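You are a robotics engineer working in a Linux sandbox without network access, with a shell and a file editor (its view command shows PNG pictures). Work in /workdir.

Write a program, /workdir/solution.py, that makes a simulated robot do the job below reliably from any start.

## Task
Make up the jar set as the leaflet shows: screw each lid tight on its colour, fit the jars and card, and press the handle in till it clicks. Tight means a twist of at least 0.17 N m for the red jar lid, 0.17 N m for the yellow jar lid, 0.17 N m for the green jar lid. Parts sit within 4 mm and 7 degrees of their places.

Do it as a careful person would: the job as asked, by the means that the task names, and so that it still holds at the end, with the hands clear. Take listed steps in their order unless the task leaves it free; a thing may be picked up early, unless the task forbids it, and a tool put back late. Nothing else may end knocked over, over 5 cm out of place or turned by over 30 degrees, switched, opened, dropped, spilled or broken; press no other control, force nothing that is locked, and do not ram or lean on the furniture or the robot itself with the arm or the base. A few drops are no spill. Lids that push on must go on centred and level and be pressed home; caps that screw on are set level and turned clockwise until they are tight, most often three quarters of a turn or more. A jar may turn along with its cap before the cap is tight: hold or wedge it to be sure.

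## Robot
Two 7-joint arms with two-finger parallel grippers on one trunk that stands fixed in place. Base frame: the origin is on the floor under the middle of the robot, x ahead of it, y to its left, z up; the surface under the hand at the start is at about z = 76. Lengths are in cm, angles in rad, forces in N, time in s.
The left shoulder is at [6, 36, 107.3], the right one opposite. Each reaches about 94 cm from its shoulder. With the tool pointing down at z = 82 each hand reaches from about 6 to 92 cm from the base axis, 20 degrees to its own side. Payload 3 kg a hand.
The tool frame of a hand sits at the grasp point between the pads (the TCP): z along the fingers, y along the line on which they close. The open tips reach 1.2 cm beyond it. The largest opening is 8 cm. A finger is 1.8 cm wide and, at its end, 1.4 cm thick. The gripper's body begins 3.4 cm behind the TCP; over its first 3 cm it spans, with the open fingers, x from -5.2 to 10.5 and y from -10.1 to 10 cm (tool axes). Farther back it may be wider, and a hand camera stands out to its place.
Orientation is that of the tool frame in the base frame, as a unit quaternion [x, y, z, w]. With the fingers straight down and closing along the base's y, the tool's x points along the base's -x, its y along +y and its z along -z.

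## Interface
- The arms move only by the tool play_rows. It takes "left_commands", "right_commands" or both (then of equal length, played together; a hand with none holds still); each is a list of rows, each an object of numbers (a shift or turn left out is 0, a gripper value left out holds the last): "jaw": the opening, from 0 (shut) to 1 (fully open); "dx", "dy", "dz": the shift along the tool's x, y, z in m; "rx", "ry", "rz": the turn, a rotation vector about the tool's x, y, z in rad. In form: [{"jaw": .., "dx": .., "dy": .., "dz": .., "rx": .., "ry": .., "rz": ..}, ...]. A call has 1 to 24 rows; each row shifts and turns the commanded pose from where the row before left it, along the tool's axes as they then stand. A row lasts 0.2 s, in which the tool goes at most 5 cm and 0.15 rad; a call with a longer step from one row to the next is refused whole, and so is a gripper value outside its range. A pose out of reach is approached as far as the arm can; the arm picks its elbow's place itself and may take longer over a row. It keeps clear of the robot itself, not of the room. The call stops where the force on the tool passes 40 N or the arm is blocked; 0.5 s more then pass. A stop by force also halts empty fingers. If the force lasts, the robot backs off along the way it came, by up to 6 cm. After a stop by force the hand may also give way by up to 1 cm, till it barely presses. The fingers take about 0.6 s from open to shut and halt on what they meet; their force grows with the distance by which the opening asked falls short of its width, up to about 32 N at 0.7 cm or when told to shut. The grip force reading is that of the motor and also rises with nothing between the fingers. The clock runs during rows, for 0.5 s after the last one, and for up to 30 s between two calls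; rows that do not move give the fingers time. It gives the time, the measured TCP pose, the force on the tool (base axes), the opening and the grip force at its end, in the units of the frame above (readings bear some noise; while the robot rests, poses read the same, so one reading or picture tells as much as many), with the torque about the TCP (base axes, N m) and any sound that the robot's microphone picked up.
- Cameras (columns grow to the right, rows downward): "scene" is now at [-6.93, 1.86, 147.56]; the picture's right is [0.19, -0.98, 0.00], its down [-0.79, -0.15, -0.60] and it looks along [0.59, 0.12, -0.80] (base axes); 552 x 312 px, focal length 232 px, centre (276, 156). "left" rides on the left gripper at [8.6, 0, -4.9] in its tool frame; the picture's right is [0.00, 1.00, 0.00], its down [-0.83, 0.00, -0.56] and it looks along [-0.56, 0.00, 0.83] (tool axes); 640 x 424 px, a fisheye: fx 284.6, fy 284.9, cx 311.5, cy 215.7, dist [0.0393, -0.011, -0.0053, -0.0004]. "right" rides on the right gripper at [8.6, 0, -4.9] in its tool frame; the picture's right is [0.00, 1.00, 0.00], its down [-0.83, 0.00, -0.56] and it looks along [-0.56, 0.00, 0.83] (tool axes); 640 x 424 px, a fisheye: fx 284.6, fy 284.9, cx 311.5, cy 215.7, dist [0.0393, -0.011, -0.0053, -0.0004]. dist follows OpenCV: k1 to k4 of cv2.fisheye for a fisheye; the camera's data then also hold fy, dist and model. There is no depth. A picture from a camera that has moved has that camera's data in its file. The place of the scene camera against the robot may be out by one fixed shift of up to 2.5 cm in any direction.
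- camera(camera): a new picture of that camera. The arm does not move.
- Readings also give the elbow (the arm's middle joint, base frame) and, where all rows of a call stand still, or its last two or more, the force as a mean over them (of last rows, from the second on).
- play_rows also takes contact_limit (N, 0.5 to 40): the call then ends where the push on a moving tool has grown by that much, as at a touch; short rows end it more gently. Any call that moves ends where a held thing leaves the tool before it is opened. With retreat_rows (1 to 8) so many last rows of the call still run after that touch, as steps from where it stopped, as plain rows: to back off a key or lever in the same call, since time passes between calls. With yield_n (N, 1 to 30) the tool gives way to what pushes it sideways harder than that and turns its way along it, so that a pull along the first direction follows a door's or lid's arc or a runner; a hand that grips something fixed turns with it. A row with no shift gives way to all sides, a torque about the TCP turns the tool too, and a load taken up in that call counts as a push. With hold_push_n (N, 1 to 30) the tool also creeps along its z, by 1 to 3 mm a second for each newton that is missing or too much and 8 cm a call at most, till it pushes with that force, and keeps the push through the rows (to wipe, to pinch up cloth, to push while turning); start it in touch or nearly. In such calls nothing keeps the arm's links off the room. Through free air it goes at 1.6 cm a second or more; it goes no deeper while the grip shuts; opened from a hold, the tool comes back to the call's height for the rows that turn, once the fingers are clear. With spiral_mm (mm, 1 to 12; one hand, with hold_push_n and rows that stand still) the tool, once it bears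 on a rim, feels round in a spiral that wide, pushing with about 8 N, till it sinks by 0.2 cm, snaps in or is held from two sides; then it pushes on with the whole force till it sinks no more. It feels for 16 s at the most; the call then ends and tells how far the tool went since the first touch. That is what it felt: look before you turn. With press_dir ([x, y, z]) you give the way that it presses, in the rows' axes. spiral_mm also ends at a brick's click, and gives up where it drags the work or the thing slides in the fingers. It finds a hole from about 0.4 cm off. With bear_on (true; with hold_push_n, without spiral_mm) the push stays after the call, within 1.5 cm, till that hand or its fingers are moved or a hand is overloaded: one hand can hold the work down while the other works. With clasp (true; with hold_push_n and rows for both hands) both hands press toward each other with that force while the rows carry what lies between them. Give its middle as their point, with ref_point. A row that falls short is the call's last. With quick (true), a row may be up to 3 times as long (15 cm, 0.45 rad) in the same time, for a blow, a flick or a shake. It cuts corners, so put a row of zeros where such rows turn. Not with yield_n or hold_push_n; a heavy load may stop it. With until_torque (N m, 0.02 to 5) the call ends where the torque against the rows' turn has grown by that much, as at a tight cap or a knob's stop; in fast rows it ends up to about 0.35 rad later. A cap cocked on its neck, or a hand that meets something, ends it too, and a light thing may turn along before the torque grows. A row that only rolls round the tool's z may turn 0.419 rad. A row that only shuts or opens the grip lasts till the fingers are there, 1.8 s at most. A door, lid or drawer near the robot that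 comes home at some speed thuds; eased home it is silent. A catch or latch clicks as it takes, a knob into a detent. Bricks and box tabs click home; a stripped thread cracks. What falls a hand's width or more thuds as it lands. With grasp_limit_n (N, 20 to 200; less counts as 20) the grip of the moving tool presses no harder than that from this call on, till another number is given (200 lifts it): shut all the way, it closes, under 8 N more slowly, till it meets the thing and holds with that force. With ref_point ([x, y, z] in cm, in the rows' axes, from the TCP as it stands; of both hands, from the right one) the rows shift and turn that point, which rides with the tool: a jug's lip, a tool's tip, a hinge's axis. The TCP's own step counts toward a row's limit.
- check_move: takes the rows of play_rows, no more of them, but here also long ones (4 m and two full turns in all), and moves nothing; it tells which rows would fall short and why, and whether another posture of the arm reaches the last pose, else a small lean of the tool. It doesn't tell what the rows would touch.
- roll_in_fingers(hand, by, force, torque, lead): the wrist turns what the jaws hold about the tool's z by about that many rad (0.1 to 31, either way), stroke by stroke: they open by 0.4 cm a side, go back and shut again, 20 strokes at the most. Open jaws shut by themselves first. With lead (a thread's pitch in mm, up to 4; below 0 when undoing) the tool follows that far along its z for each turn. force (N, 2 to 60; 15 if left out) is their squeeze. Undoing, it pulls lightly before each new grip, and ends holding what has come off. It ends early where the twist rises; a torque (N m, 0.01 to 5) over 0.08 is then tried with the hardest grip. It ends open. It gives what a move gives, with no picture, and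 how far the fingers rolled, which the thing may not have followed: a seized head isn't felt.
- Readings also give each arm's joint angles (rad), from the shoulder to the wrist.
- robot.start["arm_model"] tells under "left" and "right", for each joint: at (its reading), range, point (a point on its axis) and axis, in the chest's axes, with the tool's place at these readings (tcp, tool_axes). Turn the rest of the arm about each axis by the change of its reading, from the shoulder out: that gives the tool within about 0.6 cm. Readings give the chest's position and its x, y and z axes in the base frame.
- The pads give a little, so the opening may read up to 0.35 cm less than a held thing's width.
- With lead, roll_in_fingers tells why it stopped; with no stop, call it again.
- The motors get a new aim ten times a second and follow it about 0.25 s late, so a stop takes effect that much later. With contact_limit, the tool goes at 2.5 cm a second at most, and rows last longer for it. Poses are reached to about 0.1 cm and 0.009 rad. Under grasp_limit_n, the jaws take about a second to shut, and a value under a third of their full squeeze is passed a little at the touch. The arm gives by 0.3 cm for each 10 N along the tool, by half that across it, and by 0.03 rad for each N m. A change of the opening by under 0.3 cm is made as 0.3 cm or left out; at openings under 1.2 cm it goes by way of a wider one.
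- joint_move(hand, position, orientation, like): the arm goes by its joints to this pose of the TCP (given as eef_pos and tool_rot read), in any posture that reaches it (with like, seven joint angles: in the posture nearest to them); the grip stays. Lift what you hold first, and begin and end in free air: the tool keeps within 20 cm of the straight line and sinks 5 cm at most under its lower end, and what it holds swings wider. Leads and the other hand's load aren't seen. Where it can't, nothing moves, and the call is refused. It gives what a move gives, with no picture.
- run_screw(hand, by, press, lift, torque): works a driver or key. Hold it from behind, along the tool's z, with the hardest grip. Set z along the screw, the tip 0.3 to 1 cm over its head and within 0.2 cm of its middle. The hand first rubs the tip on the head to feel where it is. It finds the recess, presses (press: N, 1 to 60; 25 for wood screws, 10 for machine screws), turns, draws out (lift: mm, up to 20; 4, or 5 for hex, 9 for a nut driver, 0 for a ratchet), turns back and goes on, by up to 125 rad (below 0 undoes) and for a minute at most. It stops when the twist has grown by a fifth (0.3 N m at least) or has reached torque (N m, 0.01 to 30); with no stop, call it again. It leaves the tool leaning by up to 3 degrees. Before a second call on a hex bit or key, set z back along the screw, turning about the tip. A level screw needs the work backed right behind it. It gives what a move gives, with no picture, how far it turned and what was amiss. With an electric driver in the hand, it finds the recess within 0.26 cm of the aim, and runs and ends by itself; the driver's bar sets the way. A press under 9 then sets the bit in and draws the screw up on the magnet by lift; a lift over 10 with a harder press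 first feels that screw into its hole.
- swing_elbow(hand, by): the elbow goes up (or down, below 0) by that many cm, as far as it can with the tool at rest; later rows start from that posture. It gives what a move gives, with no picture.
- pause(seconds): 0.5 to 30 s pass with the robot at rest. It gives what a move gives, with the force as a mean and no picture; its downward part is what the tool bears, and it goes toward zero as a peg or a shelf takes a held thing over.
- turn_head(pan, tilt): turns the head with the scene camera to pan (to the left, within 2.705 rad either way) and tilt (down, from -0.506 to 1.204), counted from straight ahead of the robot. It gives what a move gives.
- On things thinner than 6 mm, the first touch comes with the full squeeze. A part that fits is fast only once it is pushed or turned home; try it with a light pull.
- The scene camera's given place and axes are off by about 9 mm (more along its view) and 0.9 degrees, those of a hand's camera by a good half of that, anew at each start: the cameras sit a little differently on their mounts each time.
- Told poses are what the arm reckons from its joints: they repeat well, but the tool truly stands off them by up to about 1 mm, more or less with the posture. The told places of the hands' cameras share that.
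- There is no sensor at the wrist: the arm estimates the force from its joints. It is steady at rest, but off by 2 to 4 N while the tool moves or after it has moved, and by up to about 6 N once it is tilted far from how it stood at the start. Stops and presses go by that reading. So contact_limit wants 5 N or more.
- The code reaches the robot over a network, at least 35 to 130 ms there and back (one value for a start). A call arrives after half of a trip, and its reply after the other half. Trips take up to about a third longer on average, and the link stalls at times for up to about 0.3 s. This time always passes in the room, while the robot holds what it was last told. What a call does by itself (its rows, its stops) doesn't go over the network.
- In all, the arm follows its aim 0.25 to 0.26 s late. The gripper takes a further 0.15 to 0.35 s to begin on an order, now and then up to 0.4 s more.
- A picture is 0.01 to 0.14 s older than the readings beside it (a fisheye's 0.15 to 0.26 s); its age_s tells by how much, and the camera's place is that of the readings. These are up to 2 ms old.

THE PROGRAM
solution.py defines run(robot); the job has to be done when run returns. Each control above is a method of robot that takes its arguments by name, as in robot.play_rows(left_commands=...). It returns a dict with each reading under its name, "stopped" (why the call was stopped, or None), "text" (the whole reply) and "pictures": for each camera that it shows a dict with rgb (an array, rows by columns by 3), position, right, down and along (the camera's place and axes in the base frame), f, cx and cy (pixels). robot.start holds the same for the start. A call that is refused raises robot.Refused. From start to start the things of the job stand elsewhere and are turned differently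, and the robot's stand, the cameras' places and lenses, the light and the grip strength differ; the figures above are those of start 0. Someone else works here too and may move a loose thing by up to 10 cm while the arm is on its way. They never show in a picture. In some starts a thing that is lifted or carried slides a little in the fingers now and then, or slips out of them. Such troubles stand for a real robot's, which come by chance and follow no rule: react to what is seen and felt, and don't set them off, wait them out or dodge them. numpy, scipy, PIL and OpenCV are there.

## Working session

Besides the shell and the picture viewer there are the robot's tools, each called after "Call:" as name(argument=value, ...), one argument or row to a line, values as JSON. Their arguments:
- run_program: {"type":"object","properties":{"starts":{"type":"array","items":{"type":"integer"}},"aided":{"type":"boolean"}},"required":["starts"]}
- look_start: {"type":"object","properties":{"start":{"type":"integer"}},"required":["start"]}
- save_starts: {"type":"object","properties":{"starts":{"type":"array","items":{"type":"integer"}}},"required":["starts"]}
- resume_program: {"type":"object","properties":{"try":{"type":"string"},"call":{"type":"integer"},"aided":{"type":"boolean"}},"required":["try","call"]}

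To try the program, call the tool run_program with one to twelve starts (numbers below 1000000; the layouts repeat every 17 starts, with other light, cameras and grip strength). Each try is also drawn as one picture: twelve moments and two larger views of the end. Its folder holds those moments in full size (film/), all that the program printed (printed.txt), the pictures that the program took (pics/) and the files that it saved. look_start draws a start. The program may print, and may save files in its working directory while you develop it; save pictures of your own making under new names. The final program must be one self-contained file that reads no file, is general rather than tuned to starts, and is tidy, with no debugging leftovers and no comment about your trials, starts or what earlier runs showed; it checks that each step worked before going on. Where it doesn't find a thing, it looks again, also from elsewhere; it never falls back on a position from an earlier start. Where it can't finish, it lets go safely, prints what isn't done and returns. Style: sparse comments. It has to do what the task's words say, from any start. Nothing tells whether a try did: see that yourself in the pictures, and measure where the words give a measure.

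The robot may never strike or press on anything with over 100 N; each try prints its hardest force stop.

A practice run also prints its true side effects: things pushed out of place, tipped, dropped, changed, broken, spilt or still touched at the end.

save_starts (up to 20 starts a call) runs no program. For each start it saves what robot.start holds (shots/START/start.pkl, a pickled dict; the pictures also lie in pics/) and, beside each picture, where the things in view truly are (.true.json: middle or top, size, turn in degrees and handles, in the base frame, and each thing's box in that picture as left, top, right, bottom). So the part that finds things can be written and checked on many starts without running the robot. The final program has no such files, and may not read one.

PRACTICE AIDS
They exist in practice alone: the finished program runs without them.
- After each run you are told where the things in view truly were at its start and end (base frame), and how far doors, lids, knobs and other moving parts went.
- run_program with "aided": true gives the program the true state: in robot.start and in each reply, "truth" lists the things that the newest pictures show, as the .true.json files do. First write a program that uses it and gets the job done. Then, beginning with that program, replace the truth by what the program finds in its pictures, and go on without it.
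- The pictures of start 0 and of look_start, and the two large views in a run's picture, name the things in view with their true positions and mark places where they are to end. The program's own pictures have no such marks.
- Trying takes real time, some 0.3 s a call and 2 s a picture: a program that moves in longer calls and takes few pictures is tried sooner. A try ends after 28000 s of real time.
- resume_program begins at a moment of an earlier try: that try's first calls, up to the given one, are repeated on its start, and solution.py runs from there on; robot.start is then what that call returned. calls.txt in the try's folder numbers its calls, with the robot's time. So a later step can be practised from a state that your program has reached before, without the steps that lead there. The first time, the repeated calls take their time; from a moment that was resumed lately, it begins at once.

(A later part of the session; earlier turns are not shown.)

```bash
cd /workdir && sed -n 1,300p src/f_job.py
```

```text
# ---------------------------------------------------------------- the work cell

SURVEY = {'left': ((-4, 12, 102, 75), (-6, 20, 104, 0), (-4, 32, 101, -85), (-3, 24, 97, -160)),
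          'right': ((-4, -4, 102, -60), (-6, -10, 104, 0), (-4, -20, 101, 90), (-3, -10, 97, 165))}


class Slipped(Trouble):
    """A held thing has left the fingers."""


class Cell:
    """What is known of the table, and the looking and moving that every step needs."""

    def __init__(self, robot):
        self.link = Link(robot)
        self.arms = [Arm(self.link, name) for name in ('left', 'right')]
        self.board = rough_board([View(picture, camera_pose(picture)) for picture in robot.start['pictures'].values()])
        self.where, self.fitted, self.calibrated = {}, [], False

    def things(self, *but):
        return sum((PARTS[name].shape.bulk.at(pose) for name, pose in self.where.items() if name not in but), Solid())

    def obstacles(self, *but):
        return self.things(*but) + BACKDROP.at(self.board)

    def note(self, name, pose):
        if name == 'carrier':
            for rider in self.fitted:
                self.where[rider] = pose @ inv(self.where[name]) @ self.where[rider]
        self.where[name] = pose

    def move(self, arm, *goals, **options):
        stopped = arm.go(*goals, **options)
        if arm.load:
            self.note(arm.load, arm.pose @ arm.held)
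            if arm.width < 0.4 * arm.grip.width or 'left the tool' in (stopped or ''):
                arm.load = None
                raise Slipped('it slipped from the fingers')
        return stopped

    def route(self, arm, start, goal, load=Solid()):
        """The way over everything from one pose to another."""
        if apart(start, goal) < 1.5 and np.linalg.norm(rotvec(inv(start) @ goal)) < 0.1:
            return [goal]
        body, others = hand(OPEN) + load, self.obstacles(arm.load) + CLUTTER.at(self.board)
        for height in np.arange(min(start[2, 3], goal[2, 3], 107), 108):
            ends = [shift(z=max(height - pose[2, 3], 0)) @ pose for pose in (start, goal)]
            if body.gap(ends + arm.line(*ends, 2.5, 0.2), others).min() > 1.5:
                break
        return [*ends, goal]

    def travel(self, arm, goal, opening=None):
        for other in self.arms:
            if other is not arm and goal is not arm.home:
                self.park(other)
        load = PARTS[arm.load].shape.bulk.at(arm.held) if arm.load else Solid()
        for _ in range(2):
            stopped = self.move(arm, *self.route(arm, arm.aim, goal, load), opening=opening)
            arm.rest()
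            if stopped:
                raise Trouble(f'the {arm.name} arm was stopped on its way')
            if apart(arm.pose, goal) < 0.5 and np.linalg.norm(rotvec(inv(arm.pose) @ goal)) < 0.04:
                return
        raise Trouble(f'the {arm.name} arm does not get there')

    def park(self, arm):
        if apart(arm.pose, arm.home) > 2:
            self.travel(arm, arm.home)

    def look_from(self, arm, pose):
        self.travel(arm, arm.within_reach(pose))
        return arm.look(self.board)

    def survey(self):
        """Look over the whole board and find what is missing."""
        groups = []
        for arm in self.arms:
            spot = self.board[:2, 3]
            groups.append([self.look_from(arm, flat(*spot + (x, y), z, yaw) @ DOWN) for x, y, z, yaw in SURVEY[arm.name]])
        views = sum(groups, [])
        if not self.calibrated:
            for group in groups:
                seat_by_pads(group)
            self.board = fit(BOARD, rough_board(views), views, reach=1.2, turn=2).pose
            self.calibrate(groups)
        self.find_missing(views)
        if not self.calibrated and 'carrier' in self.where:
            self.calibrate(groups)
            self.calibrated = True
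            self.where.clear()
            self.find_missing(views)

    def calibrate(self, groups):
        level = [(PARTS[name].shape, pose) for name, pose in self.where.items()
                 if name in ('carrier', 'holder') and tilt_of(pose) < 1]
        for arm, seat in zip(self.arms, calibrate(groups, [(BOARD, self.board), *level])):
            arm.seat = seat
        self.board = fit(BOARD, self.board, sum(groups, []), reach=0.4, turn=1).pose
        for view in sum(groups, []):
            view.balance(self.board)

    def find_missing(self, views):
        for name, part in PARTS.items():
            if name not in self.where and part.attitudes is not None:
                self.find(name, views)
        for name, stand in (('card', 'block'), ('handle', 'holder')):
            if name not in self.where and stand in self.where:
                pose = self.where[stand] @ shift(z=GROOVE_FLOOR)
                self.where[name] = pose if pose[0, 1] > 0 else pose @ spin('z', 180)
        self.calibrated and check(self, 'found', *self.where)  #D

    def find(self, name, views, near=None):
        part = PARTS[name]
        spots = moved(self.board, grid(np.arange(-22, 16), np.arange(-44, 55), (0,)))
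        if near is not None:
            spots = spots[np.linalg.norm(spots[:, :2] - near[:2, 3], axis=1) < 16]
        others = self.things(name, *(self.fitted if name == 'carrier' else ()))
        if name in ('carrier', 'holder', 'block'):
            wood = self.things(*(other for other in PARTS if other == name or other not in ('carrier', 'holder', 'block')))
            spots = spots[~Solid(wood.frames, wood.halves + (1, 1, 5)).holds(spots)]
        seen = find(part.shape, views, self.board, spots, part.attitudes, others)
        if seen:
            self.note(name, seen.pose)
        return bool(seen)

    def confirm(self, name, views, free=PLANAR):
        """Refit a thing near its known place; tells whether it is there, or None if the views don't show."""
        shape, others = PARTS[name].shape, self.things(name)
        seen, wide = (fit(shape, self.where[name], views, free, *range_, others) for range_ in ((0.12, 0.6), (0.6, 6)))
        if wide.count > 1.1 * seen.count + 1:
            seen = wide
        seen.looks = likeness(shape, seen.pose[None], views, others)[0]
        check(self, 'confirm', name, seen=seen)  #D
        if seen.sure() and seen.looks > 0.3:
            self.note(name, seen.pose)
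            return True
        return None if seen.slack == np.inf or seen.looks > 0.3 and seen.share > 0.5 else False

    def look_round(self, arm, point, headings, height=97):
        """Pictures of a point from the given headings."""
        height += HANDLE_HEIGHT - 6 if arm.load == 'handle' else 0
        poses = [flat(*point[:2], height, heading) @ shift(-4) @ DOWN for heading in headings]
        poses = [arm.within_reach(pose) for pose in poses]
        return [self.look_from(arm, pose) for pose in sorted(poses, key=lambda pose: abs(arm.twist(pose) - arm.twist(arm.aim)))]

    def search(self, name):
        """Find a thing again that is not where it was."""
        near = self.where.get(name)
        if near is not None:
            arm = min(self.arms, key=lambda arm: (not arm.load, np.linalg.norm(near[:3, 3] - arm.shoulder)))
            views = self.look_round(arm, near[:3, 3], arm.easy_heading(near) + np.array([-110, 0, 110]), 99)
            if PARTS[name].attitudes is None:
                if self.confirm(name, views):
                    return
            elif self.find(name, views, near):
                check(self, 'refound', name)  #D
                return
            if arm.load:
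                raise Trouble(f'the {name} is not in sight')
            del self.where[name]
        self.survey()
        if name not in self.where:
            raise Trouble(f'the {name} is not to be seen')

    def check_load(self, arm, view):
        """See how the load sits in the fingers; it may have slid down in them."""
        shape, tool = PARTS[arm.load].shape, arm.pose
        starts = np.array([shift(z=-drop) @ tool @ arm.held for drop in np.arange(0, 3.8, 0.25)])
        fits = [fit(shape, start, [view], arm.grip.free, 0.5, 4, axes=tool)
                for start in (starts[0], starts[likeness(shape, starts, [view]).argmax()])]
        seen = fits[fits[1].count > 1.1 * fits[0].count + 1]
        check(self, 'load', arm.load, seen=seen, arm=arm)  #D
        if seen.sure() and arm.load[-3:] in USE_LOAD:
            arm.held = inv(tool) @ seen.pose
            self.note(arm.load, seen.pose)

    # ------------------------------------------------------------ taking and putting

    def cramp(self, poses, opening, others):
        """How tight the room is for a hand at the poses; infinite where it doesn't fit."""
        flat_poses = poses.reshape(-1, 4, 4)
        gap = hand(opening).gap(flat_poses, others)
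        fits = (gap > 0.15) & (hand(opening).gap(flat_poses, FLOORS.at(self.board)) > 0.15) & (tilt_of(flat_poses @ DOWN) < 62)
        return np.where(fits, 5 * ramp(-gap, -2, 0) ** 2, np.inf).reshape(poses.shape[:-2])

    def ways(self, name, courses, but=()):
        """The ways to take a thing and put it through one of the courses of poses, best first.

        Their costs count from the easiest way of taking it at all.
        """
        part, found, least = PARTS[name], [], np.inf
        starts = self.where[name] @ part.turns
        around, ahead = self.obstacles(name), self.obstacles(name, *but)
        for grip in part.grips:
            takes = (starts @ grip.pose)[:, None] @ np.array([np.eye(4), shift(z=-part.standoff)])
            puts = courses @ grip.pose
            rooms = self.cramp(takes, grip.opening, around).max(1), self.cramp(puts, grip.width + 0.8, ahead).max(1)
            for arm in self.arms:
                taking = rooms[0] + arm.strain(takes).max(1) + grip.cost
                least = min(least, taking.min())
                cost = taking[:, None] + rooms[1] + arm.strain(puts).max(1)
                cost += np.abs(arm.twist(takes[:, :1]) - arm.twist(puts[:, 0])) / 200 + (apart(arm.pose, arm.home) < 2) * 0.3
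                found += [(cost[i, j], arm, grip, starts[i], j) for i, j in np.argwhere(np.isfinite(cost))]
        return sorted(((cost - least, *way) for cost, *way in found), key=lambda way: way[0])

    def take(self, name, courses, but=()):
        """Pick up a thing so that it can go through one of the courses; gives the arm and the course's number."""
        part = PARTS[name]
        for cost, arm, grip, start, number in self.ways(name, courses, but)[:6]:
            above = start @ grip.pose @ shift(z=-part.standoff)
            self.park(next(other for other in self.arms if other is not arm))
            if arm.can_pass([above, start @ grip.pose, above, *courses[number] @ grip.pose]):
                break
            print('   cannot pass', arm.name, cost)  #D
        else:
            raise Trouble(f'no way to take the {name} to its place')
        print('   way', name, arm.name, '%.1f' % cost, 'grip', part.grips.index(grip), 'twist %.0f %.0f' % (arm.twist(above), arm.twist(courses[number][0] @ grip.pose)))  #D
        self.where[name] = start
        views = []
        if name in ('card', 'handle'):
            sides = yaw_of(start) + np.array([-90, 90])
            side = min(sides, key=lambda heading: abs(wrap(heading - yaw_of(above @ DOWN))) + abs(wrap(heading - arm.easy_heading(start))))
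            views = self.look_round(arm, moved(flat(*start[:3, 3], side), (-5, 0, 0)), [side], 93 if name == 'card' else 98)
        self.travel(arm, above, grip.opening)
        if not self.confirm(name, views + [arm.look(self.board)]):
            self.search(name)
            raise Trouble('it was not where it had been seen')
        tool = self.where[name] @ grip.pose
        self.move(arm, tool @ shift(z=-part.standoff), tool @ shift(z=-4), step=2)
        if self.move(arm, tool, step=1, contact_limit=9):
            raise Trouble('the fingers met something')
        arm.jaws(0)
        if not 0.5 * grip.width < arm.width or abs(arm.width - grip.width) > 0.4:
            raise Trouble(f'the fingers closed to {arm.width} cm')
        arm.load, arm.grip, arm.held = name, grip, inv(grip.pose)
        self.check_load(arm, arm.look(self.board))  #D
        return arm, number

    def release(self, arm, gap=1.2, rise=5.0):
        arm.load = None
        arm.jaws(arm.width + gap)
        self.move(arm, arm.aim @ shift(z=-rise), step=1.5)
        arm.rest()

    def lower(self, arm, place, beyond=0.4, limit=7):
        """Bring the load down to its place; gives the height above it at which it was stopped."""
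        goal = place @ inv(arm.held)
        self.move(arm, place @ shift(z=-beyond) @ inv(arm.held), step=0.3, contact_limit=limit)
        return (arm.pose[:3, 3] - goal[:3, 3]) @ place[:3, 2]

    def free_places(self, name):
        """Level places on the board with room round them, nearest first."""
        spots = moved(self.board, grid(np.arange(-10, 8.1, 3), np.arange(-24, 33, 3), (0,)))
        places = np.array([shift(*spot) for spot in spots])
        room = PARTS[name].shape.bulk.gap(places, self.obstacles(name))
        return places[np.argsort(apart(places, self.where[name]) + 10 * np.maximum(5 - room, 0))[:8]]

    def set_down(self, arm, place):
        self.travel(arm, shift(z=2) @ place @ inv(arm.held))
        self.check_load(arm, arm.look(self.board))
        self.move(arm, shift(z=2) @ place @ inv(arm.held))
        self.lower(arm, place, 0.8)
        self.release(arm)

    def stow(self, arm):
        """Put the load down safely: in its stand, or on a free place of the board."""
        name = arm.load
        stand = {'card': 'block', 'handle': 'holder'}.get(name)
        places = (self.where[stand] @ shift(z=GROOVE_FLOOR))[None] if stand else self.free_places(name)
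        places = (places[:, None] @ attitudes(360, 180 if stand else 30)).reshape(-1, 4, 4)
        tools = places @ inv(arm.held)
        cost = arm.strain(tools) + self.cramp(tools, arm.grip.width + 1.2, self.obstacles(name)) + apart(tools, arm.pose) / 10
        self.set_down(arm, places[cost.argmin()])


# ---------------------------------------------------------------- the job

class Job(Cell):
    """The steps of the leaflet."""

    def courses(self, name, carrier):
        """The poses that a part goes through at the carrier, for each way round that it may go in."""
        part = PARTS[name]
        if name == 'card':
            steps = [shift(z=0.7) @ spin('x', 10) @ shift(z=z) for z in (1.5, -0.7, 8)]
            return carrier @ part.seat @ np.array([steps])
        if name.endswith('lid'):
            steps = [shift(z=2.2) @ spin('z', 45), spin('z', 45), spin('z', 22), np.eye(4), spin('z', -22), spin('z', -45)]
            return carrier @ part.seat @ attitudes(360, 180)[:, None] @ np.array(steps)
        return carrier @ part.seat @ part.turns[:, None] @ np.array([shift(z=3.2), np.eye(4)])

    def spared(self, name):
        """Lids and card go in closer to the set than the room's rough outlines allow."""
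        return ['carrier', *self.fitted] if name == 'card' or name.endswith('lid') else []

    def suits(self, name, carrier, most=4.5):
        """Whether the carrier would stand firm there, with the part in reach of its seat."""
        feet = moved(inv(self.board) @ carrier, grid((-PITCH, PITCH), (0,), (0,)))
```

```bash
cd /workdir && sed -n 301,570p src/f_job.py; cat dev/dbg.py dev/rec.py build.sh
```

```text
        if tilt_of(carrier) > 3 or (np.abs(feet[:, :2]) > BOARD_HALF - 2).any():
            return False
        before = self.where['carrier']
        self.note('carrier', carrier)
        ways = self.ways(name, self.courses(name, carrier), self.spared(name))
        self.note('carrier', before)
        return bool(ways) and ways[0][0] < most

    def bring_carrier(self, name):
        """Slide the carrier to the nearest place that suits the part."""
        now = self.where['carrier']
        lever = min((jar for jar in self.fitted if jar.endswith('jar')), key=lambda jar: jar != 'yellow jar', default='carrier')
        others = self.obstacles('carrier', *self.fitted)
        level = flat(*now[:2, 3], BOARD_TOP, yaw_of(now))
        steps = grid(np.arange(-16, 17, 2), np.arange(-24, 25, 3), np.radians(np.arange(-60, 61, 20)))
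        steps = steps[np.argsort(np.linalg.norm(steps * (1, 1, 12), axis=1))]
        for step in steps:
            slide = about(level, np.zeros(3), np.linspace(0, 1, 9)[:, None] * np.insert(step, 2, (0, 0, 0)))
            room = CARRIER.bulk.gap(slide, others)
            corners = moved(inv(self.board) @ slide[-1], grid((-10, 10), (-5, 5), (0,)))
            if room[-1] < 2 or room.min() < min(room[0], 1) - 0.01 or (np.abs(corners[:, :2]) > BOARD_HALF).any():
                continue
            courses = (slide[::4] @ inv(now) @ self.where[lever])[None]
            if lever != 'carrier':
                courses = courses @ PARTS[lever].turns[:, None]
            if self.suits(name, slide[-1], 3) and self.drag(lever, now, slide):
                return
        raise Trouble(f'no place for the carrier suits the {name}')

    def drag(self, lever, now, slide):
        """Move the carrier through the poses, by a wall of its own or by a jar in it."""
        inside = inv(now) @ self.where[lever]
        grips = PARTS[lever].grips if lever == 'carrier' else [Grip((0, 0, 5), 5.05, 7.0, heading) for heading in range(0, 360, 90)]
        grips = [grip for grip in grips if lever == 'carrier' or abs((inside @ grip.pose)[0, 0]) > 0.7]
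        others = self.obstacles('carrier', *self.fitted)
        options = [(float((arm.strain(tools) + self.cramp(tools, grip.opening, others)).max()), arm, grip)
                   for grip in grips for tools in [np.array([now, *slide]) @ inside @ grip.pose] for arm in self.arms]
        cost, arm, grip = min(options, key=lambda option: option[0])
        if cost > 6:
            return False
        print('   drag', lever, arm.name, slide[-1][:2, 3] - now[:2, 3], yaw_of(slide[-1]) - yaw_of(now))  #D
        self.travel(arm, now @ inside @ grip.pose @ shift(z=-7), grip.opening)
        if self.confirm('carrier', [arm.look(self.board)]) is False:
            self.search('carrier')
            raise Trouble('the carrier was not where it had been seen')
        tool = self.where[lever] @ grip.pose
        self.move(arm, tool @ shift(z=-7), tool @ shift(z=-4), step=2)
        if self.move(arm, tool, step=1, contact_limit=9):
            raise Trouble('the fingers met something')
        arm.jaws(0)
        if abs(arm.width - grip.width) > 0.4:
            raise Trouble(f'the fingers closed to {arm.width} cm')
        arm.load, arm.grip, arm.held = 'carrier', grip, inv(inside @ grip.pose)
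        lift = shift(z=0.6 if lever == 'carrier' else 0)
        self.move(arm, *(lift @ slide[::4] @ inv(arm.held)), step=1, turn=0.06)
        if lever == 'carrier':
            self.lower(arm, slide[-1])
        self.release(arm, 1.6, 7)
        self.note('carrier', slide[-1])
        self.inspect(arm, arm.pose)
        return True

    def inspect(self, arm, tool):
        """Look at the carrier from beside the tool's pose, where hand and load hide little of it."""
        carrier = self.where['carrier']
        turn = spin('z', wrap(yaw_of(carrier) - yaw_of(tool @ DOWN), 180))
        lifted = shift(*tool[:2, 3], max(tool[2, 3] + 7, 94)) @ turn @ shift(*-tool[:3, 3]) @ tool
        poses = np.array([arm.within_reach(shift(*aside * carrier[:3, 1]) @ lifted) for aside in (-9, 9)])
        aside = np.abs((inv(carrier) @ poses)[:, 1, 3])
        cost = np.minimum(arm.strain(poses), 9) + self.cramp(poses, OPEN, self.obstacles(arm.load)) + apart(poses, arm.pose) / 9 - aside
        view = self.look_from(arm, poses[cost.argmin()])
        if not self.confirm('carrier', [view]):
            self.search('carrier')
        return view

    def fetch(self, name):
        """Bring a part above its seat; gives the arm and the part's course in the carrier's frame."""
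        arm = next((arm for arm in self.arms if arm.load == name), None)
        if arm:
            tools = self.courses(name, self.where['carrier']) @ inv(arm.held)
            cost = (arm.strain(tools) + self.cramp(tools, arm.grip.width + 0.8, self.obstacles(name, *self.spared(name)))).max(1)
            number = cost.argmin()
            if cost[number] > 12:
                self.stow(arm)
                arm = None
        if not arm:
            for needed in ('carrier', name):
                if needed not in self.where:
                    self.search(needed)
            if name.endswith('jar') and tilt_of(self.where[name]) > 45:
                self.stand_up(name)
            if not self.suits(name, self.where['carrier']):
                self.bring_carrier(name)
            arm, number = self.take(name, self.courses(name, self.where['carrier']), self.spared(name))
        course = self.courses(name, np.eye(4))[number]
        view = self.inspect(arm, self.where['carrier'] @ course[0] @ inv(arm.held))
        self.check_load(arm, view)
        if name.endswith('lid'):
            self.confirm(name.replace('lid', 'jar'), [view])
        self.travel(arm, self.where['carrier'] @ course[0] @ inv(arm.held))
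        view = arm.look(self.board)
        self.check_load(arm, view)
        if self.confirm('carrier', [view]) is False:
            raise Trouble('the carrier was not where it had been seen')
        return arm, course

    def stand_up(self, name):
        places = (self.free_places(name)[:, None] @ attitudes(360, 30)).reshape(-1, 1, 4, 4)
        arm, number = self.take(name, places)
        self.set_down(arm, places[number, 0])

    def fit_jar(self, name):
        arm, course = self.fetch(name)
        above, seat = self.where['carrier'] @ course
        self.move(arm, above @ inv(arm.held))
        short = self.lower(arm, seat)
        print('   short %.2f' % short)  #D
        if short > 0.5:
            self.check_load(arm, arm.look(self.board))
            short = self.where[name][2, 3] - seat[2, 3]
        if short > 0.5:
            self.move(arm, above @ inv(arm.held), step=1)
            raise Trouble('it did not go into its pocket')
        self.release(arm, 1.6)
        self.where[name] = seat
        self.fitted.append(name)
        self.confirm(name, [self.inspect(arm, shift(z=-5) @ arm.pose)])

    def screw_lid(self, name):
        jar = name.replace('lid', 'jar')
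        arm, course = self.fetch(name)

        def on_neck(height):
            return flat(*moved(self.where[jar], (0, 0, height)), yaw_of(self.where['carrier'] @ course[0]))
        self.move(arm, on_neck(LID_ON + 1.2) @ inv(arm.held))
        arm.rest()
        short = self.lower(arm, on_neck(LID_ON), 0.6, 6)
        print('   short %.2f' % short)  #D
        if short > 0.35:
            self.check_load(arm, arm.look(self.board))
            short = self.where[name][2, 3] - on_neck(LID_ON)[2, 3]
        if abs(short) > 0.35:
            self.move(arm, on_neck(LID_ON + 1.5) @ inv(arm.held), step=1)
            raise Trouble('it did not sit down on the neck')
        total, tight = 0, False
        while not tight:
            if total > 1100:
                raise Trouble('it does not get tight')
            if total:
                arm.rest()
                arm.held = inv(arm.grip.pose)
                self.move(arm, on_neck(max(LID_ON - THREAD * total / 360, LID_TIGHT)) @ arm.grip.pose)
                arm.jaws(0)
            arm.load = None
            angle, tight = self.stroke(arm, jar, 90 if total < 250 else 30, total)
            total += angle
            arm.jaws(6)
        self.move(arm, shift(z=6) @ arm.aim, step=1.5)
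        self.where[name] = on_neck(LID_TIGHT)
        self.fitted.append(name)
        self.confirm(name, [self.inspect(arm, shift(z=-5) @ arm.aim)], STANDING)

    def stroke(self, arm, jar, stride, total):
        """Turn a gripped lid by up to a quarter under a light press; gives the angle and whether it is tight.

        A tight lid takes the carrier along, which needs about twice the twist that is asked for.
        """
        start, before = arm.aim, self.where['carrier']
        axis = (start @ arm.held)[:3, 3]

        def tool(angle, press):
            return shift(*axis) @ flat(0, 0, -press - THREAD * angle / 360, -angle) @ shift(*-axis) @ start
        angle, stalls, tight = 0, 0, False
        while angle < 85 and not tight:
            goal = min(angle + stride, 90)
            stopped = self.move(arm, tool(angle, PRESS), tool(goal, PRESS), step=0.15, turn=0.07, until_torque=0.3)
            gain = wrap(yaw_of(start @ DOWN) - yaw_of(arm.pose @ DOWN)) - angle
            angle, stalls = angle + gain, stalls + 1 if stopped and gain < 6 else 0
            self.follow_carrier(arm.look(self.board), axis, gain)
            along = wrap(yaw_of(before) - yaw_of(self.where['carrier']))
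            screwlog(self, arm, jar.replace('jar', 'lid'), total + angle, along, stopped)  #D
            tight = along > 2.5 or stalls > 5
        self.move(arm, tool(angle, 0), tool(angle - 3.5 * tight, 0), step=0.2, turn=0.03)
        return angle, tight

    def follow_carrier(self, view, axis, most):
        """Refit the carrier, which may have turned clockwise about the axis by up to so many degrees."""
        if self.confirm('carrier', [view]) is False:
            pose, riders = self.where['carrier'], self.things('carrier')
            turns = [shift(*axis) @ spin('z', -angle) @ shift(*-axis) for angle in np.arange(0, most + 4, 4)]
            seen = max((fit(CARRIER, turn @ pose, [view], PLANAR, 0.4, 3, riders.at(turn)) for turn in turns),
                       key=lambda seen: seen.count * seen.share)
            if seen.sure():
                self.note('carrier', seen.pose)

    def fit_card(self, name):
        arm, course = self.fetch(name)
        above, seat, _ = self.where['carrier'] @ course
        self.move(arm, above @ inv(arm.held))
        short = self.lower(arm, seat, 0.1, 6)
        print('   short %.2f' % short)  #D
        if short > 1.05:
            self.move(arm, above @ inv(arm.held), step=1)
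            raise Trouble('it did not go into its slot')
        self.release(arm, 0.6, 7)
        self.where[name] = self.where['carrier'] @ PARTS[name].seat
        self.fitted.append(name)
        self.confirm(name, [self.inspect(arm, shift(z=-5) @ arm.pose)], STANDING)

    def fit_handle(self, name):
        arm, course = self.fetch(name)
        above, seat = self.where['carrier'] @ course
        self.move(arm, above @ inv(arm.held))
        self.link.heard = ''
        short = self.lower(arm, seat, 0.4, 12)
        print('   short %.2f' % short, self.link.heard)  #D
        if short > 1.2:
            self.move(arm, above @ inv(arm.held), step=1)
            raise Trouble('it did not go into its sockets')
        self.release(arm, 2, 4)
        self.where[name] = seat
        self.fitted.append(name)
        self.confirm(name, [self.inspect(arm, shift(z=-5) @ arm.pose)], STANDING)

    def persist(self, step, name):
        for attempt in range(5):
            try:
                step(name)
                return True
            except Trouble as trouble:
                print(f'{name}: {trouble}')
                self.recover(name, attempt, trouble)
        return False

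    def recover(self, name, attempt, trouble):
        try:
            for arm in self.arms:
                if arm.load and attempt % 2:
                    self.stow(arm)
                elif not arm.load and arm.pose[2, 3] < 93:
                    arm.rest()
                    arm.jaws(max(arm.width + 1, 3))
                    self.move(arm, shift(z=5) @ arm.aim, step=2)
            if isinstance(trouble, Slipped) or 'fingers' in str(trouble):
                self.search(name)
        except Trouble as further:
            print(f'{name}: {further}')

    def work(self):
        self.survey()
        steps = [(self.fit_jar, f'{colour} jar') for colour in COLOURS] + [(self.screw_lid, f'{colour} lid') for colour in COLOURS]
        for step, name in steps + [(self.fit_card, 'card'), (self.fit_handle, 'handle')]:
            if not self.persist(step, name):
                print(f'Not done: the {name} and what follows it.')
                break
        for arm in self.arms:
            try:
                if arm.load:
                    self.stow(arm)
                self.park(arm)
            except Trouble as trouble:
                print(f'The {arm.name} hand is not clear: {trouble}')


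def run(robot):
    Job(robot).work()


USE_LOAD = ('jar', 'lid', 'ard', 'dle')
np.set_printoptions(precision=2, suppress=True, linewidth=200)
NAMES = {'carrier': 'wooden jar carrier', 'card': 'whale card', 'handle': 'carrying handle', 'block': 'slotted block', 'holder': 'handle holder',
         **{c + ' jar': c + ' sweet jar' for c in COLOURS}, **{c + ' lid': c + ' jar lid' for c in COLOURS}}
LOG = open('debug.txt', 'w')
_print = print
def print(*a):
    s = ' '.join(map(str, a)); LOG.write('[%d] %s\n' % (len(REC.log) - 1, s)); LOG.flush()
    if not s.startswith(' '): _print('[%d]' % (len(REC.log) - 1), s)
def error(name, pose):
    e = error_(name, pose)
    return e if e is None else '(%.2f %.2f %.2f %.1f %.1f)' % tuple(e)
def error_(name, pose):
    t = REC.truth.get(NAMES[name])
    if not t: return None
    mid = {'carrier': (0, -0.91, 1.5), 'card': (0, 0, 2.3), 'handle': (0, 0, 6.4), 'block': (0, 0, .85), 'holder': (0, 0, 1.05)}.get(name, (0, 0, 3.65) if 'jar' in name else (0, 0, .8))
    per = 90 if 'jar' in name else 360 if name in ('carrier', 'card') else 180
    return np.r_[moved(pose, np.array(mid, float)) - t['centre'], 0 if 'lid' in name else wrap(yaw_of(pose) - t['yaw'], per), tilt_of(pose) - t['tilt']]
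def check(job, tag, *names, seen=None, arm=None):
    for n in names:
        REC.log[-1][2].setdefault('notes', []).append((tag, n, job.where[n].copy(), seen and seen.pose, {k: v.copy() for k, v in job.where.items()}, job.board, [a.seat for a in job.arms]))
        print('  ', tag, n, 'was', error(n, job.where[n]), *(('fit', error(n, seen.pose), 'sh %.2f n %d lk %.2f' % (seen.share, seen.count, seen.looks)) if seen else ()))
def screwlog(job, arm, name, total, along, stopped):
    t = [REC.truth.get(NAMES[n], {}) for n in (name, name.replace('lid', 'jar'), 'carrier')]
    r = job.link.reading
    print('   screw %.0f along %.1f z %.2f F %.0f T %.2f' % (total, along, arm.pose[2, 3], r[arm.name + '_contact_force'][2], r[arm.name + '_ft_torque'][2]), 'STOP' if stopped else '', [x.get('yaw') for x in t], t[0].get('centre'), t[0].get('tilt'))

import pickle as _pk
class Recorder:
    def __init__(s, robot):
        s._r = robot; s.Refused = robot.Refused; s.start = robot.start; s.log = [('start', {}, s.slim(robot.start))]; s.truth = {}
        s.note(robot.start)
    def note(s, o):
        for t in o.get('truth') or []: s.truth[t['name']] = t
    def slim(s, o):
        o = dict(o); o['pictures'] = {c: {k: v for k, v in p.items() if k != 'rgb'} for c, p in o.get('pictures', {}).items()}
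        return o
    def __getattr__(s, name):
        f = getattr(s._r, name)
        def call(**kw):
            try: o = f(**kw)
            except s.Refused as e:
                s.log.append((name, kw, {'refused': str(e), 'pictures': {}})); raise
            s.log.append((name, kw, s.slim(o))); s.note(o)
            return o
        return call
_run = run
REC = None
def run(robot):
    global REC
    REC = Recorder(robot)
    try: _run(REC)
    finally: _pk.dump(REC.log, open('log.pkl', 'wb'))
#!/bin/bash
cd /workdir
if [ "$1" = final ]; then cat src/[a-z]_*.py | grep -v '#D$' > solution.py; else cat src/[a-z]_*.py dev/dbg.py dev/rec.py > solution.py; fi
python -m py_compile solution.py && wc -l solution.py
```

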